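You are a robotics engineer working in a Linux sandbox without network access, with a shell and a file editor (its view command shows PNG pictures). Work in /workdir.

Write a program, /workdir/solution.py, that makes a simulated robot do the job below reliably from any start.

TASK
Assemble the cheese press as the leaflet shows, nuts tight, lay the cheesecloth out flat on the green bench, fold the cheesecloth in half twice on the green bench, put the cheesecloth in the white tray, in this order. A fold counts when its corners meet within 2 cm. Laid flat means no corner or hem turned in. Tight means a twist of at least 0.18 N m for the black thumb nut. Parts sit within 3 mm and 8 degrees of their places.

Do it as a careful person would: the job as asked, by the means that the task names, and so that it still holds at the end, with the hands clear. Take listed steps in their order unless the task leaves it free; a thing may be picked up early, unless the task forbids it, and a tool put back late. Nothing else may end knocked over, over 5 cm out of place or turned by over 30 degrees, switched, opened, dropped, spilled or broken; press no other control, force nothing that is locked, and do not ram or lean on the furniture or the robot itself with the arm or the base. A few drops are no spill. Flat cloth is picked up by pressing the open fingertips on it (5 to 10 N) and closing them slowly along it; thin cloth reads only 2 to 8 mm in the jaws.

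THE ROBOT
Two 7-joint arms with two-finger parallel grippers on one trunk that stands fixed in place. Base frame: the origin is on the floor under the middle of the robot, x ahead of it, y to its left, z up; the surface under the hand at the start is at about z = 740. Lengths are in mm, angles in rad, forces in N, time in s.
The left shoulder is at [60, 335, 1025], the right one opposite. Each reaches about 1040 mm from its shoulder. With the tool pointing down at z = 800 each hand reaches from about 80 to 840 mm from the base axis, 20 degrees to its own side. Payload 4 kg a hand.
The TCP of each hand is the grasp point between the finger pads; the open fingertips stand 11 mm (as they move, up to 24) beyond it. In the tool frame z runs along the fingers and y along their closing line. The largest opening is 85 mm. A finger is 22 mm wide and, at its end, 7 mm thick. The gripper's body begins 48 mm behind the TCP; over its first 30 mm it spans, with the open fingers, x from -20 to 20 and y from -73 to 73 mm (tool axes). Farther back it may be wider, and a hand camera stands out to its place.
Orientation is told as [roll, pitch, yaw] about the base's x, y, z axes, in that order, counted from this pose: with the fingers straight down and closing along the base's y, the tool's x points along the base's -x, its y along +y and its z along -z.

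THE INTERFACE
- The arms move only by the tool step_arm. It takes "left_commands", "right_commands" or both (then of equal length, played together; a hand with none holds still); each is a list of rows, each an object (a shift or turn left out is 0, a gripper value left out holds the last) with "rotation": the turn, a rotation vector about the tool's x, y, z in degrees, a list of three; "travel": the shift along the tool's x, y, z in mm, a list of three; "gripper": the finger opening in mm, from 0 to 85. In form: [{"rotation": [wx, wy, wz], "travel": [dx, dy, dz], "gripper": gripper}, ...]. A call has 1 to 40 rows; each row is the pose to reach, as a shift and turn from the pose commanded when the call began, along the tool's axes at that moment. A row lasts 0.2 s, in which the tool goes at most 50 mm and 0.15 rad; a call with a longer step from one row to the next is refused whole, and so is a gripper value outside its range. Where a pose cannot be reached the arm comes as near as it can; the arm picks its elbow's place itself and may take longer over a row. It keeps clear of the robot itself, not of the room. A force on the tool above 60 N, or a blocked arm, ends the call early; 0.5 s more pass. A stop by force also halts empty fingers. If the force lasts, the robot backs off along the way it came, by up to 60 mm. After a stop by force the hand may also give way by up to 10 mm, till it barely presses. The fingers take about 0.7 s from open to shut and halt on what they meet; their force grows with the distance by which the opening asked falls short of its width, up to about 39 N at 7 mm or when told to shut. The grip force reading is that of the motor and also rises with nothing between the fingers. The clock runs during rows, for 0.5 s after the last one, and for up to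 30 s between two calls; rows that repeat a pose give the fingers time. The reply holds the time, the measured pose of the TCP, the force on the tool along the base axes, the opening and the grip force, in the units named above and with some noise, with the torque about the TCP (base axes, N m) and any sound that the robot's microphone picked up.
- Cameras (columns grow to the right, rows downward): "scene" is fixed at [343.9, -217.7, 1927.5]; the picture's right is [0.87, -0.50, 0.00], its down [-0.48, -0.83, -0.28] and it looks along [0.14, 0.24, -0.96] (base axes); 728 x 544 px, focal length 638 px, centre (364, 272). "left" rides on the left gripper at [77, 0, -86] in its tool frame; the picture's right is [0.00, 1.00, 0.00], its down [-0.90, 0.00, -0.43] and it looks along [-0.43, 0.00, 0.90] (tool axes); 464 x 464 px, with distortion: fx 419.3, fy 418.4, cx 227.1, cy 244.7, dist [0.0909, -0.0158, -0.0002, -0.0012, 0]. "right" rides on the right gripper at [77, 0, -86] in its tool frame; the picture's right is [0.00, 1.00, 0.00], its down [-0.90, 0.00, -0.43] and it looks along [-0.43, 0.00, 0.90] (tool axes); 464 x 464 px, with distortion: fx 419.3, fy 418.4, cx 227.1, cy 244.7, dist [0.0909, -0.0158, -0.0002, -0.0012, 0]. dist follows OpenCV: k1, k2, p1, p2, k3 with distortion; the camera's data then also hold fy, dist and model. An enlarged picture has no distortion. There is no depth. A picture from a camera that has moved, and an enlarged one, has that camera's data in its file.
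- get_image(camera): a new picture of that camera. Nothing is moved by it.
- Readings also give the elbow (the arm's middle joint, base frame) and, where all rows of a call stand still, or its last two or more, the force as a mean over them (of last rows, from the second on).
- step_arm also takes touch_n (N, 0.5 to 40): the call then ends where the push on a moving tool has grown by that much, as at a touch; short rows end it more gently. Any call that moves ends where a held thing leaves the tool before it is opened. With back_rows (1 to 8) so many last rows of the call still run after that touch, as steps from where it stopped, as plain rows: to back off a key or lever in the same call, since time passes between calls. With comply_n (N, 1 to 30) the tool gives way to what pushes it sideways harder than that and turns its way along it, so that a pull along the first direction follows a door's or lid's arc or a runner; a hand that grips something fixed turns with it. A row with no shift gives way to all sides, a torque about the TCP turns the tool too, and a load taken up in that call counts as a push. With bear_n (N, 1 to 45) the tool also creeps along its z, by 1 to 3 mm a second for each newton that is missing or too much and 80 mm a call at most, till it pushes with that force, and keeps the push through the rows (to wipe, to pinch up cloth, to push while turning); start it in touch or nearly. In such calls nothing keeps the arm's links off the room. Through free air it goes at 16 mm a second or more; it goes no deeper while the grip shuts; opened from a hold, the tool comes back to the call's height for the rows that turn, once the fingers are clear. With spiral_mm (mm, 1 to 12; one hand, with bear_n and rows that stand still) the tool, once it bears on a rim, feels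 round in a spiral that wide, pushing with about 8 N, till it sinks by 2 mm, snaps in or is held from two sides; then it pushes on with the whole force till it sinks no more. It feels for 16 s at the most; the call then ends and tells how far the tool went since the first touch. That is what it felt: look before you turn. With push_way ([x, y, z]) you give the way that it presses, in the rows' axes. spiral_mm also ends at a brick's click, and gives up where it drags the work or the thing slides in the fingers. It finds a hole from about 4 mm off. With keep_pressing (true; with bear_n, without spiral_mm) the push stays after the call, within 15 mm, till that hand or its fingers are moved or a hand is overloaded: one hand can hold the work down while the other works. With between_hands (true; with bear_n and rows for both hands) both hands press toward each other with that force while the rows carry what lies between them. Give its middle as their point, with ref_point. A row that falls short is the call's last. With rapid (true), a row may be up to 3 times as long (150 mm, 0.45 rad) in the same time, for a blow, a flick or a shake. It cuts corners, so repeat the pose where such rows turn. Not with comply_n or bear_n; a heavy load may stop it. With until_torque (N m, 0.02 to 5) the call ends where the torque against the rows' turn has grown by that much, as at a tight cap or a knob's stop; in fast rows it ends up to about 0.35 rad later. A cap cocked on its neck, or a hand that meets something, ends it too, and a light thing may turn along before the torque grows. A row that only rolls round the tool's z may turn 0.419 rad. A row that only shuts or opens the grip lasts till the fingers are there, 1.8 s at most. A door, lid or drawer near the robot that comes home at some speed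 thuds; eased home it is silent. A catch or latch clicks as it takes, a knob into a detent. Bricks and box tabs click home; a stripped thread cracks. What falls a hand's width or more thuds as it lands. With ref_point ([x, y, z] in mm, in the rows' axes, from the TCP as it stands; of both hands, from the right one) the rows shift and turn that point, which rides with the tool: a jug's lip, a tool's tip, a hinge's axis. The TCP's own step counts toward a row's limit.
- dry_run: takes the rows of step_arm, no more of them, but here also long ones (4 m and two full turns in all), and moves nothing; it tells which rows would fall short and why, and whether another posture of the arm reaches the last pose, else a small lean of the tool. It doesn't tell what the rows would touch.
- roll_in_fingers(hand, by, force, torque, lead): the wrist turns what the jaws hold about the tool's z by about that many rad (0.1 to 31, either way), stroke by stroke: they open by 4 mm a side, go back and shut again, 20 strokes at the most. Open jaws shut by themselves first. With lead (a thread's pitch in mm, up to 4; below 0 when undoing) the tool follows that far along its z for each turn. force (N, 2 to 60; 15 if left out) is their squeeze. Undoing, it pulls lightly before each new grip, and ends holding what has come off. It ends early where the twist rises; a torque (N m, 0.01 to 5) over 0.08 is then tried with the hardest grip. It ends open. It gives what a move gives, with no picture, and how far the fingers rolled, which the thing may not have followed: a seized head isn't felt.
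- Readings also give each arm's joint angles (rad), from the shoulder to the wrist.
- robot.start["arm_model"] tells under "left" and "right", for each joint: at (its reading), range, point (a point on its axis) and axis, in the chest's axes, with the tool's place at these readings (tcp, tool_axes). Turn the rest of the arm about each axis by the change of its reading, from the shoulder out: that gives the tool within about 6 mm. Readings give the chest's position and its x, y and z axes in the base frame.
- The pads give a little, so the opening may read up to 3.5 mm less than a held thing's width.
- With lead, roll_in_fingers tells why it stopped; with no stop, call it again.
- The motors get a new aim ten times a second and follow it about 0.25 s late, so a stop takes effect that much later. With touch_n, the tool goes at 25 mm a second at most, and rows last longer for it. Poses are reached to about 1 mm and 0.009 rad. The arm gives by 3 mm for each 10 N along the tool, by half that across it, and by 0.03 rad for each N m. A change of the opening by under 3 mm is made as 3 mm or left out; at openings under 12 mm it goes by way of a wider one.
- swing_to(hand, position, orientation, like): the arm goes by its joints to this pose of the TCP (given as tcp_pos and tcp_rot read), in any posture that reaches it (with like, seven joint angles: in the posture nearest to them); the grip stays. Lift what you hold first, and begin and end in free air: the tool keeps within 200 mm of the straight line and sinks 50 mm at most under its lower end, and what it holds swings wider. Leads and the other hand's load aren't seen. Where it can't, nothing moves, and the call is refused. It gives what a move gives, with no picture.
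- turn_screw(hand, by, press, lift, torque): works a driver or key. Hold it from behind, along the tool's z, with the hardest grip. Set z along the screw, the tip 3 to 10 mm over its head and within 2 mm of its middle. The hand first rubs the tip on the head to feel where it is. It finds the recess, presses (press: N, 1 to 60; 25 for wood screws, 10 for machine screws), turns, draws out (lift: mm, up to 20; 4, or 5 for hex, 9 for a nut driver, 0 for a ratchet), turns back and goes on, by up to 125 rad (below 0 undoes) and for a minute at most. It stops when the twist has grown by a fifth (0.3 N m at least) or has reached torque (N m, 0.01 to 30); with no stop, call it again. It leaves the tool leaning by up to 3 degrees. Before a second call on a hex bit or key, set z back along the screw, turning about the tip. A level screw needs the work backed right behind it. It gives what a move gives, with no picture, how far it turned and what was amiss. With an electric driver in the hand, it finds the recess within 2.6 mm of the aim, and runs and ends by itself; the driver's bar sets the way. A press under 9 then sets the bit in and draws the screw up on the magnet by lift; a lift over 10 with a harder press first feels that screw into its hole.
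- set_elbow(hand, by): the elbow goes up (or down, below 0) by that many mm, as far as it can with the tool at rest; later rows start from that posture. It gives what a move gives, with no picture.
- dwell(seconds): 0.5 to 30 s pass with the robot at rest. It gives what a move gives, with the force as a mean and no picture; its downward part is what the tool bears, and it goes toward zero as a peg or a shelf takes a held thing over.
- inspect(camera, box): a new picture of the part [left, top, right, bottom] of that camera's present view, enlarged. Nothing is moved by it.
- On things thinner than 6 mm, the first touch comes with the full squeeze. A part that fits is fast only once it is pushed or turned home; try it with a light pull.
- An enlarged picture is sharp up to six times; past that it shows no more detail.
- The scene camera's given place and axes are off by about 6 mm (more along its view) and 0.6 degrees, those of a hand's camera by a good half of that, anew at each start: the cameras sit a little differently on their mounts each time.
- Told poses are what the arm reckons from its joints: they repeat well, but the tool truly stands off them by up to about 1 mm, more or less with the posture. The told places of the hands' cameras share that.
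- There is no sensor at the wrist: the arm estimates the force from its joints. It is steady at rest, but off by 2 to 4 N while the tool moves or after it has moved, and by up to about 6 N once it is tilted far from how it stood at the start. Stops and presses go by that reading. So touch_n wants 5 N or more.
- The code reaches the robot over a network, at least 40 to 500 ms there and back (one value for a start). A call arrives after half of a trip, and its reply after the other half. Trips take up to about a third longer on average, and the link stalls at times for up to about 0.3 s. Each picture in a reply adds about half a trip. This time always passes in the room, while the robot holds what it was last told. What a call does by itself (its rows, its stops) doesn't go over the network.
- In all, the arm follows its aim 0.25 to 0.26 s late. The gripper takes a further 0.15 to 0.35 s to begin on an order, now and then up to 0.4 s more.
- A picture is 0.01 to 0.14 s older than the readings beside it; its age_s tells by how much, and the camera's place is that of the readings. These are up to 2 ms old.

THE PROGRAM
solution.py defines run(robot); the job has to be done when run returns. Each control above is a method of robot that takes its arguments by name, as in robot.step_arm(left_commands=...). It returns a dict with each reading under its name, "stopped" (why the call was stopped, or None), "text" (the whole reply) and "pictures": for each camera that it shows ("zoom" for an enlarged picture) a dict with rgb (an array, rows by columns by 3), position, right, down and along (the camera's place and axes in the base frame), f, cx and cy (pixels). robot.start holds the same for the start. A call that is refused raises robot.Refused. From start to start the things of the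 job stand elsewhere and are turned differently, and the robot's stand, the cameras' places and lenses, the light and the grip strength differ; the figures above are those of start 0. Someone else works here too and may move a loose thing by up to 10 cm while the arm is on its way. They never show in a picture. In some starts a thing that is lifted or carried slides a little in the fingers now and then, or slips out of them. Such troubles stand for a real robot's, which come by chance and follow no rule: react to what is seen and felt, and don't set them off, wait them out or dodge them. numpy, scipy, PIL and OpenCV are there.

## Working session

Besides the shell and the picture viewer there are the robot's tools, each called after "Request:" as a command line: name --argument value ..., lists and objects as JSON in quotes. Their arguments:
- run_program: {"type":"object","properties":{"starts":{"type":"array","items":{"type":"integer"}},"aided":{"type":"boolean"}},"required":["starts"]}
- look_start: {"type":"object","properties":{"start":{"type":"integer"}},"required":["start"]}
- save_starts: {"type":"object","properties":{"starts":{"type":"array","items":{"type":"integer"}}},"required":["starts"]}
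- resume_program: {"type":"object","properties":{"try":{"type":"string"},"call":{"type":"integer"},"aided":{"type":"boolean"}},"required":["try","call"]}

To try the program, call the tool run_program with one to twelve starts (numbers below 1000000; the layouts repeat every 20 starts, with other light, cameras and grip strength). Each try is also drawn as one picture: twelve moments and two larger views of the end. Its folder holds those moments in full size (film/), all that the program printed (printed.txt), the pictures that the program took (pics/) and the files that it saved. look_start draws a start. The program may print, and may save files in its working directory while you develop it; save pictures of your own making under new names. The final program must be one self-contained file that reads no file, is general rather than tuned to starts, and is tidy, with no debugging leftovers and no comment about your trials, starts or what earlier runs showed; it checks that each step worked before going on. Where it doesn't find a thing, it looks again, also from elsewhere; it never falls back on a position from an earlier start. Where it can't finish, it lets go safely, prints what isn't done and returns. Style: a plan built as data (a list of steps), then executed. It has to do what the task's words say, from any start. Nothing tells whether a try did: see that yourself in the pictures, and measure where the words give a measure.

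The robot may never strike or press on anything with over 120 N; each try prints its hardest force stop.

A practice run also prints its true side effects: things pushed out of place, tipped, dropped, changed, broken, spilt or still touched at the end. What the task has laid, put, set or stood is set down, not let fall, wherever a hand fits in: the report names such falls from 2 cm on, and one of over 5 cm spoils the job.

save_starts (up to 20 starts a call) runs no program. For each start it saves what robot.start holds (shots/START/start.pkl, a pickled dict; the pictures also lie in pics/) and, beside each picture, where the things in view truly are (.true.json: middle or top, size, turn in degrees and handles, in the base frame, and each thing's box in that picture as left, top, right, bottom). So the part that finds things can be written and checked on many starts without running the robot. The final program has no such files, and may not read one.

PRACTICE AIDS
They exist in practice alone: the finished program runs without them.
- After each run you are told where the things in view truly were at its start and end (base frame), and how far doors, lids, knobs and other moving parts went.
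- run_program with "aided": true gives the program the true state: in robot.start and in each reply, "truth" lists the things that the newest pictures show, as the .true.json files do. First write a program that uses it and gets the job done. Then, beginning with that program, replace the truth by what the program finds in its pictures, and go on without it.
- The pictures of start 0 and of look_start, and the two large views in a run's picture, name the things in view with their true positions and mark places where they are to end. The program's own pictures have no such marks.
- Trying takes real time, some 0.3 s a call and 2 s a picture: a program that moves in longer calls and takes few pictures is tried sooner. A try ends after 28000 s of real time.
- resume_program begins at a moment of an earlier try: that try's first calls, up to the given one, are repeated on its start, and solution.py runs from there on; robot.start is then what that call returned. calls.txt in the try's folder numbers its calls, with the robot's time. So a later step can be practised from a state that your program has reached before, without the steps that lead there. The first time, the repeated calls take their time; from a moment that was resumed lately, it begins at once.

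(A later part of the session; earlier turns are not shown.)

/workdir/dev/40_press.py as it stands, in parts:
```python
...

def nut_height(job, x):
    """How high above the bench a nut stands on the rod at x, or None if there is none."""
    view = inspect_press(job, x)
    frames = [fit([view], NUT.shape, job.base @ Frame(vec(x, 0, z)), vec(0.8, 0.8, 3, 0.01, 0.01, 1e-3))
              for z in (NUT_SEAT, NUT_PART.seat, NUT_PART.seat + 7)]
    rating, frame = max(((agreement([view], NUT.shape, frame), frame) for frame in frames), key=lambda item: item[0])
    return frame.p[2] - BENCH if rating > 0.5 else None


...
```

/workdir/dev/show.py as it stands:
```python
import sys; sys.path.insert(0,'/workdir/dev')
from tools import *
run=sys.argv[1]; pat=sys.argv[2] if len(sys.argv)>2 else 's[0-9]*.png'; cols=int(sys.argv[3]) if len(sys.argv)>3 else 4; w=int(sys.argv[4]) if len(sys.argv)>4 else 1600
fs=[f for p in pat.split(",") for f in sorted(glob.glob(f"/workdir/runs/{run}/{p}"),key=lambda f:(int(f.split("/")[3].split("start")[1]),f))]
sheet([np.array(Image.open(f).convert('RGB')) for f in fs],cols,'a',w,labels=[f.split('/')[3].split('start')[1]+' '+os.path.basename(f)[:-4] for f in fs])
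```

Request:
run_program --starts '[48,43,46,52,59,65,60]'

```text
start 48: the program ran to its end; ended at 968 s after 326 calls; force stops 0; side effects: none; picture: runs/023_start48/film.png
truly, at the start (base frame, mm): cheese press base middle [740.0, 286.0, 810.0], turned -23.0 degrees; cheese hoop middle [543.0, 405.0, 775.0], turned 86.0 degrees; wooden follower middle [540.0, 263.0, 784.0], turned -92.0 degrees; press bar middle [467.0, 310.0, 762.0], turned -91.0 degrees; black thumb nut middle [409.0, 295.0, 757.0], turned -133.0 degrees; black thumb nut middle [411.0, 220.0, 757.0], turned -156.0 degrees; cheesecloth middle [646.0, -13.0, 748.0], its own corners [[751.0, -153.0, 741.0], [801.0, 35.0, 741.0], [515.0, 97.0, 741.0], [509.0, -127.0, 741.0]], 58% lying open; green bench top [763.0, -170.0, 740.0], turned -90.0 degrees; cloth tray top [673.0, -319.0, 744.0], turned -78.0 degrees; press parts board middle [501.0, 289.0, 748.0], turned -92.0 degrees
truly, at the end (base frame, mm): cheese press base middle [741.0, 353.0, 810.0], turned -74.0 degrees; cheese hoop middle [742.0, 353.0, 789.0], turned 4.0 degrees; wooden follower middle [742.0, 354.0, 804.0], turned -157.0 degrees; press bar middle [741.0, 353.0, 848.0], turned 106.0 degrees; black thumb nut middle [722.0, 422.0, 867.0], turned -20.0 degrees; black thumb nut middle [761.0, 283.0, 864.0], turned -56.0 degrees; cheesecloth middle [646.0, -13.0, 748.0], its own corners [[751.0, -153.0, 741.0], [801.0, 35.0, 741.0], [515.0, 97.0, 741.0], [509.0, -127.0, 741.0]], 58% lying open; green bench top [763.0, -170.0, 740.0], turned -90.0 degrees; cloth tray top [673.0, -319.0, 744.0], turned -78.0 degrees

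start 43: the program ran to its end; ended at 688 s after 209 calls; force stops 0; side effects: none; picture: runs/023_start43/film.png
truly, at the start (base frame, mm): cheese press base middle [660.0, 356.0, 810.0], turned 42.0 degrees; cheese hoop middle [461.0, 489.0, 774.0], turned -166.0 degrees; wooden follower middle [446.0, 358.0, 784.0], turned -77.0 degrees; press bar middle [324.0, 395.0, 766.0], turned -87.0 degrees; black thumb nut middle [386.0, 222.0, 753.0], turned 114.0 degrees; black thumb nut middle [453.0, 243.0, 757.0], turned -112.0 degrees; cheesecloth middle [492.0, 28.0, 748.0], its own corners [[625.0, -88.0, 741.0], [639.0, 96.0, 741.0], [346.0, 119.0, 741.0], [368.0, -100.0, 741.0]], 59% lying open; green bench top [663.0, -70.0, 740.0], turned -90.0 degrees; cloth tray top [585.0, -265.0, 744.0], turned -82.0 degrees; press parts board middle [396.0, 364.0, 748.0], turned -87.0 degrees; white tray middle [585.0, -265.0, 755.0], turned -82.0 degrees
truly, at the end (base frame, mm): cheese press base middle [660.0, 356.0, 810.0], turned 41.0 degrees; cheese hoop middle [661.0, 356.0, 789.0], turned -119.0 degrees; wooden follower middle [660.0, 356.0, 804.0], turned -38.0 degrees; press bar middle [661.0, 357.0, 848.0], turned -139.0 degrees; black thumb nut middle [715.0, 404.0, 864.0], turned -26.0 degrees; black thumb nut middle [606.0, 309.0, 866.0], turned 142.0 degrees; cheesecloth middle [492.0, 28.0, 748.0], its own corners [[625.0, -88.0, 741.0], [639.0, 96.0, 741.0], [346.0, 119.0, 741.0], [368.0, -100.0, 741.0]], 59% lying open; green bench top [663.0, -70.0, 740.0], turned -90.0 degrees; cloth tray top [585.0, -265.0, 744.0], turned -82.0 degrees; press parts board middle [396.0, 364.0, 748.0], turned -87.0 degrees

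start 46: the program ran to its end; ended at 187 s after 87 calls; force stops 0; side effects: none; picture: runs/023_start46/film.png
truly, at the start (base frame, mm): cheese press base middle [635.0, 329.0, 810.0], turned 163.0 degrees; cheese hoop middle [440.0, 410.0, 775.0], turned -90.0 degrees; wooden follower middle [440.0, 300.0, 784.0], turned -90.0 degrees; press bar middle [292.0, 409.0, 755.0], turned 90.0 degrees; black thumb nut middle [341.0, 179.0, 750.0], turned -99.0 degrees; black thumb nut middle [363.0, 243.0, 757.0], turned -157.0 degrees; cheesecloth middle [522.0, -5.0, 749.0], its own corners [[639.0, -109.0, 741.0], [669.0, 60.0, 741.0], [385.0, 95.0, 741.0], [389.0, -127.0, 741.0]], 57% lying open; green bench top [663.0, -120.0, 740.0], turned -90.0 degrees; cloth tray top [576.0, -262.0, 744.0], turned -93.0 degrees; press parts board middle [400.0, 325.0, 748.0], turned -90.0 degrees; white tray middle [576.0, -262.0, 755.0], turned -93.0 degrees
truly, at the end (base frame, mm): cheese press base middle [635.0, 329.0, 810.0], turned 163.0 degrees; cheese hoop middle [635.0, 329.0, 789.0], turned -118.0 degrees; wooden follower middle [634.0, 330.0, 804.0], turned -102.0 degrees; press bar middle [292.0, 409.0, 755.0], turned 90.0 degrees; black thumb nut middle [341.0, 179.0, 750.0], turned -99.0 degrees; black thumb nut middle [363.0, 243.0, 757.0], turned -157.0 degrees; cheesecloth middle [522.0, -5.0, 749.0], its own corners [[639.0, -109.0, 741.0], [669.0, 60.0, 741.0], [385.0, 95.0, 741.0], [389.0, -127.0, 741.0]], 57% lying open; green bench top [663.0, -120.0, 740.0], turned -90.0 degrees; cloth tray top [576.0, -262.0, 744.0], turned -93.0 degrees; press parts board middle [400.0, 325.0, 748.0], turned -90.0 degrees

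start 52: the program ran to its end; ended at 221 s after 125 calls; force stops 0; side effects: none; picture: runs/023_start52/film.png
truly, at the start (base frame, mm): cheese press base middle [630.0, 204.0, 810.0], turned -85.0 degrees; cheese hoop middle [436.0, 295.0, 775.0], turned -86.0 degrees; wooden follower middle [408.0, 176.0, 784.0], turned 0.0 degrees; press bar middle [303.0, 100.0, 756.0], turned 94.0 degrees; black thumb nut middle [488.0, 79.0, 757.0], turned 83.0 degrees; black thumb nut middle [500.0, 184.0, 757.0], turned -114.0 degrees; cheesecloth middle [525.0, -115.0, 750.0], its own corners [[632.0, -209.0, 741.0], [678.0, -65.0, 741.0], [391.0, -12.0, 741.0], [388.0, -231.0, 741.0]], 56% lying open; green bench top [663.0, -220.0, 740.0], turned -90.0 degrees; cloth tray top [597.0, -360.0, 744.0], turned -71.0 degrees; press parts board middle [402.0, 207.0, 748.0], turned -86.0 degrees; white tray middle [597.0, -360.0, 755.0], turned -71.0 degrees
truly, at the end (base frame, mm): cheese press base middle [630.0, 204.0, 810.0], turned -85.0 degrees; cheese hoop middle [629.0, 203.0, 789.0], turned -164.0 degrees; wooden follower middle [629.0, 204.0, 804.0], turned -61.0 degrees; press bar middle [326.0, -135.0, 749.0], turned 75.0 degrees; black thumb nut middle [488.0, 79.0, 757.0], turned 83.0 degrees; black thumb nut middle [500.0, 184.0, 757.0], turned -114.0 degrees; cheesecloth middle [525.0, -115.0, 750.0], its own corners [[632.0, -209.0, 741.0], [678.0, -65.0, 741.0], [391.0, -12.0, 741.0], [388.0, -231.0, 741.0]], 56% lying open; green bench top [663.0, -220.0, 740.0], turned -90.0 degrees; cloth tray top [597.0, -360.0, 744.0], turned -71.0 degrees

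start 59: the program ran to its end; ended at 194 s after 91 calls; force stops 0; side effects: none; picture: runs/023_start59/film.png
truly, at the start (base frame, mm): cheese press base middle [690.0, 213.0, 810.0], turned 25.0 degrees; cheese hoop middle [481.0, 359.0, 775.0], turned -89.0 degrees; wooden follower middle [469.0, 251.0, 784.0], turned 112.0 degrees; press bar middle [372.0, 307.0, 766.0], turned -89.0 degrees; black thumb nut middle [353.0, 156.0, 757.0], turned 155.0 degrees; black thumb nut middle [523.0, 130.0, 750.0], turned -137.0 degrees; cheesecloth middle [559.0, -65.0, 751.0], its own corners [[703.0, -154.0, 741.0], [705.0, 4.0, 741.0], [414.0, 25.0, 741.0], [436.0, -189.0, 741.0]], 57% lying open; green bench top [713.0, -170.0, 740.0], turned -90.0 degrees; cloth tray top [576.0, -362.0, 744.0], turned -113.0 degrees; press parts board middle [443.0, 273.0, 748.0], turned -89.0 degrees; white tray middle [576.0, -362.0, 755.0], turned -113.0 degrees
truly, at the end (base frame, mm): cheese press base middle [723.0, 177.0, 810.0], turned 59.0 degrees; cheese hoop middle [723.0, 176.0, 789.0], turned -30.0 degrees; wooden follower middle [507.0, 239.0, 784.0], turned 124.0 degrees; press bar middle [372.0, 307.0, 766.0], turned -89.0 degrees; black thumb nut middle [353.0, 156.0, 757.0], turned 155.0 degrees; black thumb nut middle [523.0, 130.0, 750.0], turned -137.0 degrees; cheesecloth middle [559.0, -65.0, 751.0], its own corners [[703.0, -154.0, 741.0], [705.0, 4.0, 741.0], [414.0, 25.0, 741.0], [436.0, -189.0, 741.0]], 57% lying open; green bench top [713.0, -170.0, 740.0], turned -90.0 degrees; cloth tray top [576.0, -362.0, 744.0], turned -113.0 degrees

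start 65: the program ran to its end; ended at 678 s after 218 calls; force stops 0; side effects: none; picture: runs/023_start65/film.png
truly, at the start (base frame, mm): cheese press base middle [585.0, 391.0, 810.0], turned 58.0 degrees; cheese hoop middle [376.0, 476.0, 775.0], turned -125.0 degrees; wooden follower middle [365.0, 340.0, 784.0], turned -63.0 degrees; press bar middle [250.0, 421.0, 755.0], turned 87.0 degrees; black thumb nut middle [412.0, 258.0, 757.0], turned -5.0 degrees; black thumb nut middle [280.0, 274.0, 758.0], turned 130.0 degrees; cheesecloth middle [446.0, 37.0, 751.0], its own corners [[536.0, -100.0, 741.0], [606.0, 76.0, 741.0], [325.0, 157.0, 741.0], [305.0, -64.0, 741.0]], 57% lying open; green bench top [613.0, -70.0, 740.0], turned -90.0 degrees; cloth tray top [532.0, -245.0, 744.0], turned -118.0 degrees; press parts board middle [359.0, 368.0, 748.0], turned -90.0 degrees; white tray middle [532.0, -245.0, 755.0], turned -118.0 degrees
truly, at the end (base frame, mm): cheese press base middle [585.0, 391.0, 810.0], turned 59.0 degrees; cheese hoop middle [585.0, 390.0, 789.0], turned -92.0 degrees; wooden follower middle [586.0, 391.0, 804.0], turned -5.0 degrees; press bar middle [585.0, 390.0, 848.0], turned 59.0 degrees; black thumb nut middle [548.0, 329.0, 865.0], turned -30.0 degrees; black thumb nut middle [623.0, 452.0, 865.0], turned 102.0 degrees; cheesecloth middle [446.0, 37.0, 751.0], its own corners [[536.0, -100.0, 741.0], [606.0, 76.0, 741.0], [325.0, 157.0, 741.0], [305.0, -64.0, 741.0]], 57% lying open; green bench top [613.0, -70.0, 740.0], turned -90.0 degrees; cloth tray top [532.0, -245.0, 744.0], turned -118.0 degrees; press parts board middle [358.0, 369.0, 748.0], turned -90.0 degrees

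start 60: the program ran to its end; ended at 975 s after 318 calls; force stops 0; side effects: none; picture: runs/023_start60/film.png
truly, at the start (base frame, mm): cheese press base middle [691.0, 265.0, 810.0], turned 153.0 degrees; cheese hoop middle [528.0, 439.0, 774.0], turned -159.0 degrees; wooden follower middle [490.0, 300.0, 784.0], turned -90.0 degrees; press bar middle [380.0, 360.0, 766.0], turned -90.0 degrees; black thumb nut middle [342.0, 231.0, 753.0], turned 102.0 degrees; black thumb nut middle [532.0, 227.0, 757.0], turned 11.0 degrees; cheesecloth middle [504.0, -19.0, 748.0], its own corners [[641.0, -134.0, 741.0], [645.0, 66.0, 741.0], [355.0, 63.0, 741.0], [389.0, -156.0, 742.0]], 61% lying open; green bench top [713.0, -120.0, 740.0], turned -90.0 degrees; cloth tray top [678.0, -311.0, 744.0], turned -81.0 degrees; press parts board middle [450.0, 325.0, 748.0], turned -90.0 degrees; white tray middle [678.0, -311.0, 755.0], turned -81.0 degrees
truly, at the end (base frame, mm): cheese press base middle [740.0, 313.0, 810.0], turned 102.0 degrees; cheese hoop middle [740.0, 313.0, 789.0], turned 93.0 degrees; wooden follower middle [741.0, 313.0, 804.0], turned -163.0 degrees; press bar middle [742.0, 313.0, 848.0], turned 102.0 degrees; black thumb nut middle [756.0, 243.0, 864.0], turned -109.0 degrees; black thumb nut middle [725.0, 384.0, 866.0], turned 9.0 degrees; cheesecloth middle [504.0, -19.0, 748.0], its own corners [[641.0, -134.0, 741.0], [645.0, 66.0, 741.0], [355.0, 63.0, 741.0], [389.0, -156.0, 742.0]], 61% lying open; green bench top [713.0, -120.0, 740.0], turned -90.0 degrees; cloth tray top [678.0, -311.0, 744.0], turned -81.0 degrees
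```

```bash
cd /workdir; for d in runs/023*; do echo "## $d"; grep -E "=====|TROUBLE|GAVE|roll_in|nut_height|: the |: no |!!|heard|short|steady" $d/log.txt | cut -c1-150 | tr '\n' ';' | sed 's/=====/\n/g; s/roll_in_fingers: fingers rolled/roll/g; s/stopped: the twist at the wrist rose to the torque asked for/TIGHT/g; s/nut_height/nh/g; s/steady_base() -> None//g' ; echo; done
```

```text
## runs/023_start43

 find base 0;
 reach 8;
 hoop 8;
 follower 39;
 bar 58;
 nut 1 77;[176s #97] nh(-72.00) -> 125.20 ;
 nut 2 97;[231s #129] nh(72.00) -> 124.60 ;
 run 1 129;[245s #135]  [615.9 258.9 783.2] [-6.9 -3.2 14.2];[247s #137] nh(-72.00) -> 124.92 ;  #143 roll: 15.882 | strokes: 6;[322s #145]  [616.6 259.6 783.1] [-9.1 -5.  24.1];[327s #147] nh(-72.00) -> 122.01 ;  #150 roll: 15.882 | strokes: 6;[401s #152]  [616.9 259.8 783. ] [-8.7 -3.6 23.6];[406s #154] nh(-72.00) -> 117.48 ;
 tight 2 154;[406s #154]  [616.9 259.9 783. ] [-8.7 -3.6 23.7];[408s #156] nh(72.00) -> 124.36 ;  #159 roll: 15.533 | strokes: 6;[480s #161]  [617.2 260.2 783.2] [-8.2 -3.3 23.7];[484s #163] nh(72.00) -> 119.20 ;  #169 roll: 15.533 | strokes: 6;[558s #171]  [617.4 260.5 783.2] [-8.  -3.7 24.4];[562s #173] nh(72.00) -> 117.54 ;  #179 roll: 9.721 | strokes: 5;[619s #181]  [617.6 260.6 783.2] [-7.2 -2.3 23.7];[621s #183] nh(72.00) -> 115.07 ;  #189 roll: 0.471 | strokes: 2 | TIGHT;[649s #193] nh(72.00) -> 115.74 ;
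 tight 1 193;[649s #193]  [617.7 260.7 783.2] [-7.4 -2.4 24.1];[651s #195] nh(-72.00) -> 121.17 ;  #201 roll: 0.646 | strokes: 2 | TIGHT;[680s #205] nh(-72.00) -> 117.48 ;
 release 205;
## runs/023_start46

 find base 0;
 reach 8;
 hoop 8;
 follower 27;
 bar 46;take TROUBLE something is in the way of the fingers at the bar;take TROUBLE something is in the way of the fingers at the bar;take TROUBLE something is in the way of the fingers at the bar;take TROUBLE something is in the way of the fingers at the bar;GAVE UP;
## runs/023_start48

 find base 0;
 reach 8;bring_in_reach TROUBLE the base stays out of reach;reach: the base stays out of reach;bring_in_reach TROUBLE the base stays out of reach;reach: the base stays out of reach;bring_in_reach TROUBLE the base stays out of reach;reach: the base stays out of reach;
 hoop 128;
 follower 147;
 bar 166;  #175 step_arm: heard: thud | stopped in row 5 (left hand): the held thing left the tool;set_down TROUBLE the left hand did not get through: stopped in row 5 (left hand): the held thing left the tool; the commanded pose is now the measured;bar: the left hand did not get through: stopped in row 5 (left hand): the held thing left the tool; the commanded pose is now the measured one;  #186 step_arm: stopped in row 2 (left hand): the held thing left the tool;take TROUBLE the bar slipped;bar: the bar slipped;
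 nut 1 207;[488s #227] nh(-72.00) -> 124.24 ;
 nut 2 227;[518s #246] nh(72.00) -> 124.29 ;
 run 1 246;[531s #252]  [709.4 250.3 783.7] [-6.8 -4.8 14.9];[533s #254] nh(-72.00) -> 124.94 ;  #258 roll: 15.533 | strokes: 6;[606s #260]  [710.2 251.1 783.6] [-9.3 -6.7 24. ];[612s #262] nh(-72.00) -> 119.87 ;  #268 roll: 13.439 | strokes: 6;[683s #270]  [710.5 251.5 783.6] [-8.6 -7.  24.1];[686s #272] nh(-72.00) -> 117.68 ;
 tight 2 272;[686s #272]  [710.5 251.5 783.6] [-8.6 -7.  24.1];[689s #274] nh(72.00) -> 124.33 ;  #280 roll: 15.359 | strokes: 6;[762s #282]  [710.8 251.7 783.5] [-8.  -6.5 23.6];[767s #284] nh(72.00) -> 120.01 ;  #289 roll: 15.359 | strokes: 6;[841s #291]  [711.1 251.9 783.5] [-8.2 -6.7 24.5];[847s #293] nh(72.00) -> 117.50 ;  #296 roll: 9.529 | strokes: 5;[901s #298]  [711.2 252.1 783.5] [-7.2 -5.8 24.2];[902s #300] nh(72.00) -> 116.07 ;  #306 roll: 2.129 | strokes: 3 | TIGHT;[932s #310] nh(72.00) -> 116.34 ;
 tight 1 310;[932s #310]  [711.3 252.2 783.5] [-7.3 -5.7 24.2];[934s #312] nh(-72.00) -> 117.62 ;  #318 roll: 0.82 | strokes: 2 | TIGHT;[961s #322] nh(-72.00) -> 117.71 ;
 release 322;
## runs/023_start52

 find base 0;
 reach 8;
 hoop 8;
 follower 27;
 bar 43;bar: the bar does not lie level;take TROUBLE the fingers missed the bar;bar: the fingers missed the bar;take TROUBLE the fingers missed the bar;bar: the fingers missed the bar;take TROUBLE the fingers missed the bar;bar: the fingers missed the bar;GAVE UP;
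## runs/023_start59

 find base 0;
 reach 8;
 hoop 38;
 follower 57;  #66 step_arm: heard: thud | stopped in row 7 (left hand): the held thing left the tool;follower: the left hand did not get through: stopped in row 7 (left hand): the held thing left the tool; the commanded pose is now the measured one;take TROUBLE the fingers missed the follower;follower: the fingers missed the follower;take TROUBLE the fingers missed the follower;follower: the fingers missed the follower;take TROUBLE the fingers missed the follower;follower: the fingers missed the follower;GAVE UP;
## runs/023_start60

 find base 0;
 reach 8;bring_in_reach TROUBLE the base stays out of reach;reach: the base stays out of reach;bring_in_reach TROUBLE the base stays out of reach;reach: the base stays out of reach;
 hoop 98;
 follower 129;
 bar 150;check_seat TROUBLE the base cannot be made out;bar: the base cannot be made out;check_seat TROUBLE the base cannot be made out;bar: the base cannot be made out;
 nut 1 191;  #207 step_arm: the left tool went since the first touch: [-0.9, 0.0, -14.0] | stopped in row 2 (left hand): it sank and bears again, or is held from;[478s #213] nh(-72.00) -> 123.72 ;
 nut 2 213;  #236 step_arm: left hand out of reach, approached as far as the arm can: row 2 (row 2: joint 4 at its end (1 is at the shoulder); short by 10.0 mm a;[527s #243] nh(72.00) -> 124.22 ;
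 run 1 243;[541s #249]  [702.8 213.9 784. ] [-2.  -1.6 16.7];[543s #251] nh(-72.00) -> 124.02 ;  #256 roll: 15.533 | strokes: 6;[617s #258]  [703.5 214.5 783.9] [-3.2 -2.9 24. ];[622s #260] nh(-72.00) -> 121.82 ;  #266 roll: 15.533 | strokes: 6;[698s #268]  [703.7 214.7 783.9] [-3.4 -3.  24.9];[703s #270] nh(-72.00) -> 116.79 ;
 tight 2 270;[703s #270]  [703.8 214.7 783.9] [-3.2 -2.9 24.4];[706s #272] nh(72.00) -> 122.76 ;  #278 roll: 15.359 | strokes: 6;[781s #280]  [704.  214.9 783.9] [-2.5 -2.1 24. ];[787s #282] nh(72.00) -> 122.51 ;  #288 roll: 15.359 | strokes: 6;[862s #290]  [703.9 215.2 783.8] [-2.3 -2.1 23.9];[868s #292] nh(72.00) -> 118.01 ;  #298 roll: 10.577 | strokes: 6 | TIGHT;[938s #302] nh(72.00) -> 116.12 ;
 tight 1 302;[938s #302]  [704.1 215.3 783.8] [-1.7 -1.8 23.9];[940s #304] nh(-72.00) -> 117.28 ;  #310 roll: 0.838 | strokes: 2 | TIGHT;[967s #314] nh(-72.00) -> 117.79 ;
 release 314;
## runs/023_start65

 find base 0;
 reach 8;
 hoop 8;
 follower 27;
 bar 43;
 nut 1 84;[179s #104] nh(-72.00) -> 123.15 ;
 nut 2 104;[222s #134] nh(72.00) -> 121.93 ;
 run 1 134;[237s #140]  [495.7 334.5 783.4] [-2.2 -5.6 14.7];[239s #142] nh(-72.00) -> 122.29 ;  #148 roll: 15.01 | strokes: 6;[311s #150]  [496.  335.  783.4] [-3.5 -7.1 23.2];[315s #152] nh(-72.00) -> 122.83 ;  #156 roll: 15.01 | strokes: 6;[385s #158]  [496.3 334.8 783.6] [-3.3 -5.8 23.5];[389s #160] nh(-72.00) -> 118.74 ;  #166 roll: 7.714 | strokes: 4;[432s #168]  [496.4 335.  783.6] [-3.4 -6.  23.7];[435s #170] nh(-72.00) -> 116.82 ;
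 tight 2 170;[435s #170]  [496.4 335.  783.6] [-4.  -6.9 24.8];[437s #172] nh(72.00) -> 122.69 ;  #178 roll: 14.835 | strokes: 6;[510s #180]  [496.5 335.2 783.6] [-3.8 -6.3 24.6];[513s #182] nh(72.00) -> 122.81 ;  #188 roll: 14.835 | strokes: 6;[586s #190]  [496.7 335.5 783.4] [-3.3 -5.6 24.1];[590s #192] nh(72.00) -> 121.58 ;  #198 roll: 7.889 | strokes: 5 | TIGHT;[645s #202] nh(72.00) -> 116.52 ;
 tight 1 202;[645s #202]  [496.8 335.7 783.4] [-3.4 -5.6 24.3];[647s #204] nh(-72.00) -> 117.00 ;  #210 roll: 0.017 | strokes: 2 | TIGHT;[669s #214] nh(-72.00) -> 116.79 ;
 release 214;
```

```bash
cd /workdir; sed -n '/===== bar/,$p' runs/023_start46/log.txt | cut -c1-200 | head -24; echo; sed -n '/===== bar/,$p' runs/023_start52/log.txt | cut -c1-200 | head -50; echo; sed -n '/===== follower/,$p' runs/023_start59/log.txt | cut -c1-200 | head -30
```

```text
===== bar 46
[102s #48] find_from_afar(nut,[500. 270. 740.],340) -> (F[362.2 243.6 747. ]y-0.0t0.0, F[339.6 175.9 747. ]y0.0t0.0, F[631.4 380.3 747. ]y0.0t0.0, F[841.  149.6 747. ]y0.0t0.0) 
[102s #48] find_from_afar(bar,[500. 270. 740.],340) -> (F[289.5 404.6 753. ]y-90.2t0.0, F[289.7 371.4 753. ]y-89.9t0.0, F[797.6 495.  753. ]y4.9t0.0) 
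[107s #50] find_nearby(bar,F[289.5 404.6 753. ]y-90.2t0.0,30) -> (F[295.9 407.2 745.9]y-89.8t28.2, 0.84) 
[112s #52] lower(left,769.93) -> 7.57 [292.1 405.7 777.5]
take TROUBLE something is in the way of the fingers at the bar
bar: something is in the way of the fingers at the bar
[116s #54] recover() -> None 
[119s #56] sight_base() -> True F[635.1 328.4 740. ]y-17.0t0.0 a=0.80
[119s #56] find_nearby(bar,F[635.1 328.4 839. ]y-17.0t0.0,25) -> (F[630.5 327.8 839.1]y-19.3t28.4, 0.41) 
[119s #56] check_seat(bar,0.00) -> (None, False) 
[124s #58] find_from_afar(nut,[500. 270. 740.],340) -> (F[362.2 243.6 747. ]y-0.0t0.0, F[339.7 175.9 747. ]y0.0t0.0, F[625.  308.1 747. ]y-0.0t0.0, F[631.4 380.2 747. ]y0.0t0.0) 
[124s #58] find_from_afar(bar,[500. 270. 740.],340) -> (F[289.4 404.6 753. ]y-90.2t0.0, F[275.2 370.5 753. ]y-90.8t0.0, F[745.8 492.1 753. ]y2.0t0.0, F[798.  494.6 753. ]y3.7t0.0) 
[129s #60] find_nearby(bar,F[289.4 404.6 753. ]y-90.2t0.0,30) -> (F[295.7 407.2 746. ]y-89.8t28.6, 0.83) 
[134s #62] lower(left,770.00) -> 7.90 [291.8 407.  777.9]
take TROUBLE something is in the way of the fingers at the bar
bar: something is in the way of the fingers at the bar
[138s #64] recover() -> None 
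[141s #66] sight_base() -> True F[635.  328.4 740. ]y-17.0t0.0 a=0.78
[141s #66] find_nearby(bar,F[635.  328.4 839. ]y-17.0t0.0,25) -> (F[630.3 328.8 840.5]y-19.5t28.2, 0.40) 
[141s #66] check_seat(bar,0.00) -> (None, False) 
[146s #68] find_from_afar(nut,[500. 270. 740.],340) -> (F[362.2 243.6 747. ]y-0.0t0.0, F[339.7 175.8 747. ]y0.0t0.0, F[630.5 379.4 747. ]y0.0t0.0, F[646.2 301.9 747. ]y0.0t0.0) 
[146s #68] find_from_afar(bar,[500. 270. 740.],340) -> (F[289.5 404.1 753. ]y-90.3t0.0, F[274.9 371.9 753. ]y-90.9t0.0, F[743.4 491.8 753. ]y2.2t0.0, F[284.5 434.2 753. ]y-82.6t0.0) 
[152s #70] find_nearby(bar,F[289.5 404.1 753. ]y-90.3t0.0,30) -> (F[295.8 406.9 746.1]y-89.7t28.4, 0.83) 

===== bar 43
[88s #45] find_from_afar(nut,[500. 270. 740.],340) -> (F[500.3 184.5 747. ]y0.0t0.0, F[490.  80. 747.]y0.0t0.0, F[596.5 198.2 747. ]y-0.0t0.0, F[825.4 -17.9 747. ]y0.0t0.0) 
[88s #45] find_from_afar(bar,[500. 270. 740.],340) -> (F[295.5  96.8 753. ]y-85.4t0.0, F[301.3  65.  753. ]y90.1t0.0, F[736.3 404.8 753. ]y0.9t0.0, F[761.4 405.1 753. ]y0.4t0.0) 
[94s #47] find_nearby(bar,F[295.5  96.8 753. ]y-85.4t0.0,30) -> (F[308.   99.7 747.9]y-85.8t37.6, 0.90) 
[96s #49] find_nearby(bar,F[308.   99.7 747.9]y-85.8t37.6,30) -> (F[308.1  99.3 748.9]y-85.8t37.9, 0.90) 
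[100s #51] lower(left,772.19) -> -0.19 [303.8  98.8 772. ]
[103s #53] take(bar,F[308.1  99.3 748.9]y-85.8t37.9) -> None held F[-0.3 -4.2 23.2]y0.0t37.8 gap 34.4
[108s #55] lower(left,759.62) -> 10.58 [ 325.9 -135.7  770.2]
[110s #57] set_down() -> F[ 325. -135.  740.]y75.0t0.0 
[112s #59] find_nearby(bar,F[ 325. -135.  740.]y75.0t0.0,30) -> (F[ 323.9 -134.7  738.6]y75.3t4.0, 0.84) 
[116s #61] lower(left,763.55) -> -0.45 [ 324.5 -135.1  763.1]
[119s #63] take(bar,F[ 323.9 -134.7  738.6]y75.3t4.0) -> None held F[-0.5  1.2 25.4]y180.0t4.1 gap 30.0
[124s #65] lower(left,761.46) -> 3.64 [ 324.3 -134.8  765.1]
[126s #67] set_down() -> F[ 325. -135.  740.]y75.0t0.0 
[128s #69] find_nearby(bar,F[ 325. -135.  740.]y75.0t0.0,30) -> (F[ 325.2 -135.2  739.3]y75.2t3.8, 0.84) 
[132s #71] lower(left,764.29) -> -0.49 [ 326.3 -135.5  763.8]
[134s #73] take(bar,F[ 325.2 -135.2  739.3]y75.2t3.8) -> None held F[-0.   0.9 24.7]y-180.0t3.8 gap 30.0
[139s #75] lower(left,760.70) -> 4.50 [ 324.6 -134.7  765.2]
[142s #77] set_down() -> F[ 325. -135.  740.]y75.0t0.0 
[144s #79] find_nearby(bar,F[ 325. -135.  740.]y75.0t0.0,30) -> (F[ 326.9 -134.9  736.9]y75.3t3.1, 0.84) 
bar: the bar does not lie level
[146s #81] recover() -> None 
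[150s #83] sight_base() -> True F[629.5 202.7 740. ]y-84.9t0.0 a=0.80
[150s #83] find_nearby(bar,F[629.5 202.7 839. ]y-84.9t0.0,25) -> (F[593.9 189.5 843.6]y-83.6t35.5, 0.50) 
[150s #83] check_seat(bar,0.00) -> (F[593.9 189.5 843.6]y-83.6t35.5, False) off [  9.9 -36.6   4.6]
[156s #85] lower(left,867.09) -> 0.11 [598.5 190.9 867.2]
take TROUBLE the fingers missed the bar
bar: the fingers missed the bar
[161s #88] recover() -> None 
[164s #90] sight_base() -> True F[629.6 202.3 740. ]y-84.9t0.0 a=0.79
[164s #90] find_nearby(bar,F[629.6 202.3 839. ]y-84.9t0.0,25) -> (F[596.9 185.1 842.4]y-83.4t28.1, 0.39) 
[164s #90] check_seat(bar,0.00) -> (None, False) 
[168s #92] find_from_afar(nut,[500. 270. 740.],340) -> (F[500.4 184.5 747. ]y-0.0t0.0, F[490.  80. 747.]y0.0t0.0, F[596.7 198.5 747. ]y-0.0t0.0, F[825.4 -18.  747. ]y0.0t0.0) 
[168s #92] find_from_afar(bar,[500. 270. 740.],340) -> (F[735.7 404.8 753. ]y1.0t0.0, F[775.9 405.2 753. ]y0.7t0.0, F[835.3 405.6 753. ]y0.6t0.0, F[699.3 404.1 753. ]y0.5t0.0) 
[175s #94] find_nearby(bar,F[735.7 404.8 753. ]y1.0t0.0,30) -> (F[708.4 414.1 751.9]y1.3t7.0, 0.58) 
[177s #96] find_nearby(bar,F[708.4 414.1 751.9]y1.3t7.0,30) -> (F[677.  415.3 747.2]y0.4t3.6, 0.63) 
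[179s #98] find_nearby(bar,F[677.  415.3 747.2]y0.4t3.6,30) -> (F[656.2 423.8 754.6]y0.4t34.1, 0.63) 
[181s #100] find_nearby(bar,F[656.2 423.8 754.6]y0.4t34.1,30) -> (F[638.2 416.7 751.8]y0.5t3.6, 0.64) 
[185s #102] lower(left,776.74) -> -0.34 [637.7 416.  776.4]
take TROUBLE the fingers missed the bar
bar: the fingers missed the bar
[190s #105] recover() -> None 
[192s #107] sight_base() -> True F[629.6 202.6 740. ]y-84.8t0.0 a=0.80
[192s #107] find_nearby(bar,F[629.6 202.6 839. ]y-84.8t0.0,25) -> (F[596.  185.9 842. ]y-83.9t27.5, 0.41) 
[192s #107] check_seat(bar,0.00) -> (None, False) 
[197s #109] find_from_afar(nut,[500. 270. 740.],340) -> (F[500.4 184.5 747. ]y-0.0t0.0, F[490.  80. 747.]y0.0t0.0, F[596.8 198.6 747. ]y-0.0t0.0, F[831.4  16.8 747. ]y-0.0t0.0) 
[197s #109] find_from_afar(bar,[500. 270. 740.],340) -> (F[713.4 404.2 753. ]y0.8t0.0, F[776.  405.1 753. ]y0.5t0.0, F[834.9 405.6 753. ]y0.6t0.0, F[801.9 405.5 753. ]y0.2t0.0) 
[203s #111] find_nearby(bar,F[713.4 404.2 753. ]y0.8t0.0,30) -> (F[684.  416.4 751.6]y2.4t0.3, 0.56) 
[205s #113] find_nearby(bar,F[684.  416.4 751.6]y2.4t0.3,30) -> (F[658.5 417.3 751.7]y0.4t8.5, 0.66) 
[206s #115] find_nearby(bar,F[658.5 417.3 751.7]y0.4t8.5,30) -> (F[637.7 413.5 744.2]y0.1t12.0, 0.62) 

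===== follower 57
[138s #59] find_from_afar(nut,[500. 270. 740.],340) -> (F[520.5 129.5 747. ]y-0.0t0.0, F[351.7 157.2 747. ]y0.0t0.0, F[771.3 184.4 747. ]y-0.0t0.0, F[744.1 211.7 747. ]y-0.0t0.0) 
[138s #59] find_from_afar(follower,[500. 270. 740.],340) -> (F[468.5 251.7 749. ]y-0.0t0.0, F[691.1 123.8 749. ]y-0.0t0.0) 
[143s #61] find_nearby(follower,F[468.5 251.7 749. ]y-0.0t0.0,30) -> (F[467.7 251.  750.5]y-0.0t0.6, 0.70) 
[146s #63] lower(left,818.38) -> -1.58 [468.1 250.1 816.8]
[149s #65] take(follower,F[467.7 251.  750.5]y-0.0t0.6) -> None held F[-0.7 -0.5 66.3]y-11.6t0.9 gap 31.2
  #66 step_arm: heard: thud | stopped in row 7 (left hand): the held thing left the tool
follower: the left hand did not get through: stopped in row 7 (left hand): the held thing left the tool; the commanded pose is now the measured one
[152s #67] recover() -> None 
[154s #69] sight_base() -> True F[721. 177. 740.]y59.4t0.0 a=0.76
[154s #69] find_nearby(follower,F[721. 177. 769.]y59.4t0.0,25) -> (F[726.8 174.1 769.3]y0.0t11.0, 0.55) 
[154s #69] check_seat(follower,0.00) -> (F[726.8 174.1 769.3]y0.0t11.0, False) off [ 0.4 -6.4  0.3]
[160s #71] lower(left,836.17) -> -0.27 [726.4 164.7 835.9]
take TROUBLE the fingers missed the follower
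follower: the fingers missed the follower
[164s #74] recover() -> None 
[167s #76] sight_base() -> True F[721.5 177.3 740. ]y59.4t0.0 a=0.76
[167s #76] find_nearby(follower,F[721.5 177.3 769. ]y59.4t0.0,25) -> (F[726.2 173.1 769.1]y-0.4t10.5, 0.55) 
[167s #76] check_seat(follower,0.00) -> (F[726.2 173.1 769.1]y-0.4t10.5, False) off [-1.1 -6.2  0.1]
[172s #78] lower(left,836.04) -> -0.34 [735.7 175.5 835.7]
take TROUBLE the fingers missed the follower
follower: the fingers missed the follower
[177s #81] recover() -> None 
[179s #83] sight_base() -> True F[721.4 177.1 740. ]y59.4t0.0 a=0.76
[179s #83] find_nearby(follower,F[721.4 177.1 769. ]y59.4t0.0,25) -> (F[727.  174.2 769.6]y-0.0t12.3, 0.54) 
[179s #83] check_seat(follower,0.00) -> (F[727.  174.2 769.6]y-0.0t12.3, False) off [ 0.4 -6.3  0.6]
[184s #85] lower(left,836.27) -> -0.87 [726.7 163.6 835.4]
take TROUBLE the fingers missed the follower
follower: the fingers missed the follower
[189s #88] recover() -> None 
```

```bash
cd /workdir; sed -n '/===== bar/,/===== nut 1/p' runs/023_start48/log.txt | cut -c1-200; echo;  sed -n '/===== bar/,/===== nut 1/p' runs/023_start60/log.txt | cut -c1-200; grep -h "find_base\|lower" runs/023_start59/log.txt | head -8 | cut -c1-150
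```

```text
===== bar 166
[380s #168] find_from_afar(nut,[500. 270. 740.],340) -> (F[407.8 295.2 747. ]y-0.0t0.0, F[410.8 220.5 747. ]y0.0t0.0, F[738.7 328.9 747. ]y-0.0t0.0, F[713. 362. 747.]y-0.0t0.0) 
[380s #168] find_from_afar(bar,[500. 270. 740.],340) -> (F[469.3 310.5 753. ]y88.9t0.0, F[592.1 450.9 753. ]y1.9t0.0, F[468.  339.9 753. ]y-89.2t0.0, F[557.2 449.8 753. ]y1.6t0.0) 
[386s #170] find_nearby(bar,F[469.3 310.5 753. ]y88.9t0.0,30) -> (F[462.9 311.4 752.6]y88.4t17.1, 0.83) 
[391s #172] lower(left,777.25) -> -0.85 [465.1 311.1 776.4]
[393s #174] take(bar,F[462.9 311.4 752.6]y88.4t17.1) -> None held F[-0.1  2.5 24.3]y-179.8t17.2 gap 33.6
  #175 step_arm: heard: thud | stopped in row 5 (left hand): the held thing left the tool
set_down TROUBLE the left hand did not get through: stopped in row 5 (left hand): the held thing left the tool; the commanded pose is now the measured one
bar: the left hand did not get through: stopped in row 5 (left hand): the held thing left the tool; the commanded pose is now the measured one
[396s #176] recover() -> None 
[400s #178] sight_base() -> True F[740.4 353.1 740. ]y-74.1t0.0 a=0.74
[400s #178] find_nearby(bar,F[740.4 353.1 839. ]y-74.1t0.0,25) -> (F[735.8 353.9 840.1]y-75.9t26.5, 0.46) 
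[400s #178] check_seat(bar,0.00) -> (None, False) 
[405s #180] find_from_afar(nut,[500. 270. 740.],340) -> (F[407.7 295.1 747. ]y-0.0t0.0, F[410.5 220.8 747. ]y0.0t0.0, F[737.5 328.5 747. ]y0.0t0.0, F[713. 362. 747.]y-0.0t0.0) 
[405s #180] find_from_afar(bar,[500. 270. 740.],340) -> (F[543.7 304.5 753. ]y78.2t0.0, F[588.7 450.8 753. ]y1.8t0.0, F[549. 450. 753.]y-0.3t0.0, F[622.2 448.4 753. ]y-3.6t0.0) 
[410s #182] find_nearby(bar,F[543.7 304.5 753. ]y78.2t0.0,30) -> (F[544.6 304.3 747.3]y77.3t1.1, 0.74) 
[415s #184] lower(left,772.29) -> -0.29 [544.5 304.  772. ]
  #186 step_arm: stopped in row 2 (left hand): the held thing left the tool
take TROUBLE the bar slipped
bar: the bar slipped
[423s #189] recover() -> None 
[426s #191] sight_base() -> True F[740.6 352.7 740. ]y-74.1t0.0 a=0.75
[426s #191] find_nearby(bar,F[740.6 352.7 839. ]y-74.1t0.0,25) -> (F[734.  354.7 844.5]y-74.9t36.7, 0.39) 
[426s #191] check_seat(bar,0.00) -> (None, False) 
[430s #193] find_from_afar(nut,[500. 270. 740.],340) -> (F[407.6 294.2 747. ]y-0.0t0.0, F[410.8 220.1 747. ]y0.0t0.0, F[738.8 328.6 747. ]y-0.0t0.0, F[712.9 362.3 747. ]y0.0t0.0) 
[430s #193] find_from_afar(bar,[500. 270. 740.],340) -> (F[543.  303.9 753. ]y76.8t0.0, F[594.6 450.4 753. ]y1.9t0.0, F[564.7 449.6 753. ]y1.6t0.0, F[637.4 450.2 753. ]y0.5t0.0) 
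[436s #195] find_nearby(bar,F[543.  303.9 753. ]y76.8t0.0,30) -> (F[544.1 303.9 747.1]y75.7t1.0, 0.74) 
[440s #197] lower(left,772.05) -> 0.55 [543.8 303.9 772.6]
[442s #199] take(bar,F[544.1 303.9 747.1]y75.7t1.0) -> None held F[ 0.1  0.3 25.5]y0.2t1.0 gap 30.0
[448s #201] sight_held() -> None F[ 0.   1.4 26.7]y180.0t0.2 axis[-0.2 -0. ] a=0.77
[448s #201] sight_base() -> True F[739.9 353.3 740. ]y-74.2t0.0 a=0.68
[449s #202] settle(left,P[741.3 353.7 911.7]y1.85l0.00) -> None err [-0.2  0.2 -0.1]
[452s #203] lower(left,861.67) -> 3.53 [741.  353.7 865.2]
[458s #207] sight_base() -> True F[740.4 353.1 740. ]y-74.2t0.0 a=0.58
[458s #207] find_nearby(bar,F[740.4 353.1 839. ]y-74.2t0.0,25) -> (F[739.3 353.1 838.7]y-74.1t0.8, 0.73) 
[458s #207] check_seat(bar,0.00) -> (F[739.4 352.9 838.8]y-74.3t0.2, True) off [-0.1 -0.9 -0.2]
===== nut 1 207

===== bar 150
[349s #152] find_from_afar(nut,[500. 270. 740.],340) -> (F[534.3 229.6 747. ]y0.0t0.0, F[344.4 223.2 747. ]y0.0t0.0, F[726.7 298.4 747. ]y-0.0t0.0, F[737.6 373.2 747. ]y0.0t0.0) 
[349s #152] find_from_afar(bar,[500. 270. 740.],340) -> (F[379.  356.4 753. ]y-87.9t0.0, F[364.9 326.3 753. ]y-87.9t0.0, F[362.8 383.4 753. ]y-87.9t0.0, F[840.9 510.9 753. ]y2.7t0.0) 
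[354s #154] find_nearby(bar,F[379.  356.4 753. ]y-87.9t0.0,30) -> (F[379.6 360.4 756.7]y-89.9t0.7, 0.82) 
[358s #156] lower(left,781.74) -> -0.34 [379.2 359.5 781.4]
[361s #158] take(bar,F[379.6 360.4 756.7]y-89.9t0.7) -> None held F[ 0.9  0.9 25.7]y-179.7t0.6 gap 30.0
[367s #160] sight_held() -> None F[-1.6  0.4 26. ]y180.0t0.5 axis[0.1 0.5] a=0.74
[367s #160] sight_base() -> True F[739.6 314.8 740. ]y-77.7t0.0 a=0.62
[370s #162] settle(left,P[740.6 313.4 910.9]y1.78l0.01) -> None err [ 0.1 -0.2  0.3]
[373s #163] lower(left,860.95) -> 3.55 [741.  312.9 864.5]
[380s #167] find_nearby(base,F[739.6 314.8 740. ]y-77.7t0.0,25) -> (F[739.3 314.2 739.7]y-77.8t0.0, 0.45) 
[380s #167] sight_base() -> False F[739.6 314.8 740. ]y-77.7t0.0 a=0.41
[385s #169] find_from_afar(base,[500. 270. 740.],340) -> (F[738.1 321.  740. ]y-76.7t0.0) 
[392s #171] find_nearby(base,F[738.1 321.  740. ]y-76.7t0.0,45) -> (F[737.9 313.6 740. ]y-77.7t0.1, 0.42) 
[392s #171] find_base() -> None F[737.9 313.6 740. ]y-77.7t0.1 mount [ 5.2  1.3 -3.5] [0.27, 0.27, 0.06]
[395s #173] find_nearby(base,F[737.9 313.6 740. ]y-77.7t0.1,25) -> (F[739.6 314.6 739.6]y-77.7t0.0, 0.46) 
[395s #173] sight_base() -> False F[737.9 313.6 740. ]y-77.7t0.1 a=0.42
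[401s #175] find_from_afar(base,[500. 270. 740.],340) -> (F[738.1 321.  740. ]y-76.8t0.0) 
[409s #177] find_nearby(base,F[738.1 321.  740. ]y-76.8t0.0,45) -> (F[737.9 314.  739.9]y-77.6t0.1, 0.42) 
[409s #177] find_base() -> None F[737.9 314.  739.9]y-77.6t0.1 mount [ 5.2  1.3 -3.5] [0.27, 0.27, 0.06]
check_seat TROUBLE the base cannot be made out
bar: the base cannot be made out
[409s #177] recover() -> None 
[412s #179] find_nearby(base,F[737.9 314.  739.9]y-77.6t0.1,25) -> (F[739.3 314.2 739.5]y-77.7t0.0, 0.49) 
[412s #179] sight_base() -> False F[737.9 314.  739.9]y-77.6t0.1 a=0.39
[417s #181] find_from_afar(base,[500. 270. 740.],340) -> (F[738.1 321.1 740. ]y-76.7t0.0) 
[425s #183] find_nearby(base,F[738.1 321.1 740. ]y-76.7t0.0,45) -> (F[738.3 314.  740. ]y-77.3t0.1, 0.43) 
[425s #183] find_base() -> None F[738.3 314.  740. ]y-77.3t0.1 mount [ 5.2  1.3 -3.5] [0.27, 0.27, 0.06]
[428s #185] find_nearby(base,F[738.3 314.  740. ]y-77.3t0.1,25) -> (F[739.7 314.2 739.6]y-77.7t0.0, 0.48) 
[428s #185] sight_base() -> False F[738.3 314.  740. ]y-77.3t0.1 a=0.40
[433s #187] find_from_afar(base,[500. 270. 740.],340) -> (F[738.1 320.9 740. ]y-76.7t0.0) 
[440s #189] find_nearby(base,F[738.1 320.9 740. ]y-76.7t0.0,45) -> (F[737.8 313.6 740. ]y-77.7t0.0, 0.41) 
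[440s #189] find_base() -> None F[737.8 313.6 740. ]y-77.7t0.0 mount [ 5.2  1.3 -3.5] [0.27, 0.27, 0.06]
check_seat TROUBLE the base cannot be made out
bar: the base cannot be made out
[440s #189] recover() -> None 
[442s #191] find_nearby(base,F[737.8 313.6 740. ]y-77.7t0.0,25) -> (F[739.8 314.5 739.6]y-77.7t0.0, 0.50) 
[442s #191] sight_base() -> True F[739.8 314.5 740. ]y-77.7t0.0 a=0.48
[442s #191] find_nearby(bar,F[739.8 314.5 839. ]y-77.7t0.0,25) -> (F[739.8 313.7 838.4]y-77.3t0.1, 0.70) 
[442s #191] check_seat(bar,0.00) -> (F[739.8 313.7 838.4]y-77.4t0.1, True) off [ 0.8 -0.1 -0.6]
===== nut 1 191
[27s #8] find_base() -> None F[688.5 213.6 740.3]y25.1t0.0 mount [1.3 4.4 2.8] [-0.14, 0.46, 0.32]
[35s #10] lower(left,850.26) -> -0.06 [622.9 182.8 850.2]
[53s #18] find_base() -> None F[698.9 198.6 740. ]y37.8t0.0 mount [1.3 4.4 2.8] [-0.14, 0.46, 0.32]
[59s #20] lower(left,849.97) -> -0.17 [642.2 154.3 849.8]
[77s #28] find_base() -> None F[709.  186.4 739.9]y48.2t0.1 mount [1.3 4.4 2.8] [-0.14, 0.46, 0.32]
[83s #30] lower(left,849.92) -> -0.52 [661.2 132.7 849.4]
[101s #38] find_base() -> None F[721.2 177.  739.8]y59.4t0.1 mount [1.3 4.4 2.8] [-0.14, 0.46, 0.32]
[116s #46] lower(left,802.87) -> -0.27 [481.2 318.1 802.6]
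```

```bash
cd /workdir; ls runs/023_start60 | grep -n "base" | tr '\n' ' ' | cut -c1-900; grep -h "sight_base" runs/023*/log.txt | sed 's/.*a=//' | sort | uniq -c | tr '\n' ';'
```

```text
7:s001_near_base.jpg 8:s002_near_base.jpg 9:s003_near_base.jpg 10:s004_near_base.jpg 11:s005_near_base.jpg 12:s006_near_base.jpg 13:s007_near_base.jpg 14:s008_near_base.jpg 15:s009_near_base.jpg 16:s010_near_base.jpg 21:s015_base.jpg 22:s016_base.jpg 27:s021_base.jpg 28:s022_base.jpg 32:s026_base.jpg 33:s027_near_base.jpg 34:s028_base.jpg 35:s029_near_base.jpg 36:s030_near_base.jpg 37:s031_base.jpg 38:s032_near_base.jpg 39:s033_near_base.jpg 40:s034_base.jpg 41:s035_near_base.jpg 42:s036_near_base.jpg 43:s037_base.jpg 44:s038_near_base.jpg 45:s039_near_base.jpg 46:s040_base.jpg 50:s044_base.jpg 52:s046_base.jpg 57:s051_base.jpg 59:s053_base.jpg 60:s054_base.jpg 61:s055_base.jpg 62:s056_base.jpg 63:s057_base.jpg 64:s058_base.jpg 65:s059_base.jpg 66:s060_base.jpg 67:s061_base.jpg 68:s062_base.jpg 69:s063_base.jpg 
      1 0.39;      1 0.40;      1 0.41;      1 0.42;      1 0.48;      1 0.50;      1 0.51;      4 0.53;      4 0.54;      2 0.55;      1 0.56;      1 0.57;      4 0.58;      2 0.60;      5 0.61;      4 0.62;      3 0.63;      3 0.64;      4 0.65;      4 0.66;      5 0.67;      2 0.68;      4 0.69;      5 0.70;      2 0.71;      4 0.72;      3 0.73;      5 0.74;      7 0.75;      6 0.76;      4 0.77;      4 0.78;      5 0.79;      3 0.80;      1 0.81;
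```

```bash
cd /workdir; python3 dev/show.py '023_start60' 's028_base.jpg,s029*,s030*,s026_base.jpg' 4 1600
```

```text
(no output)
```

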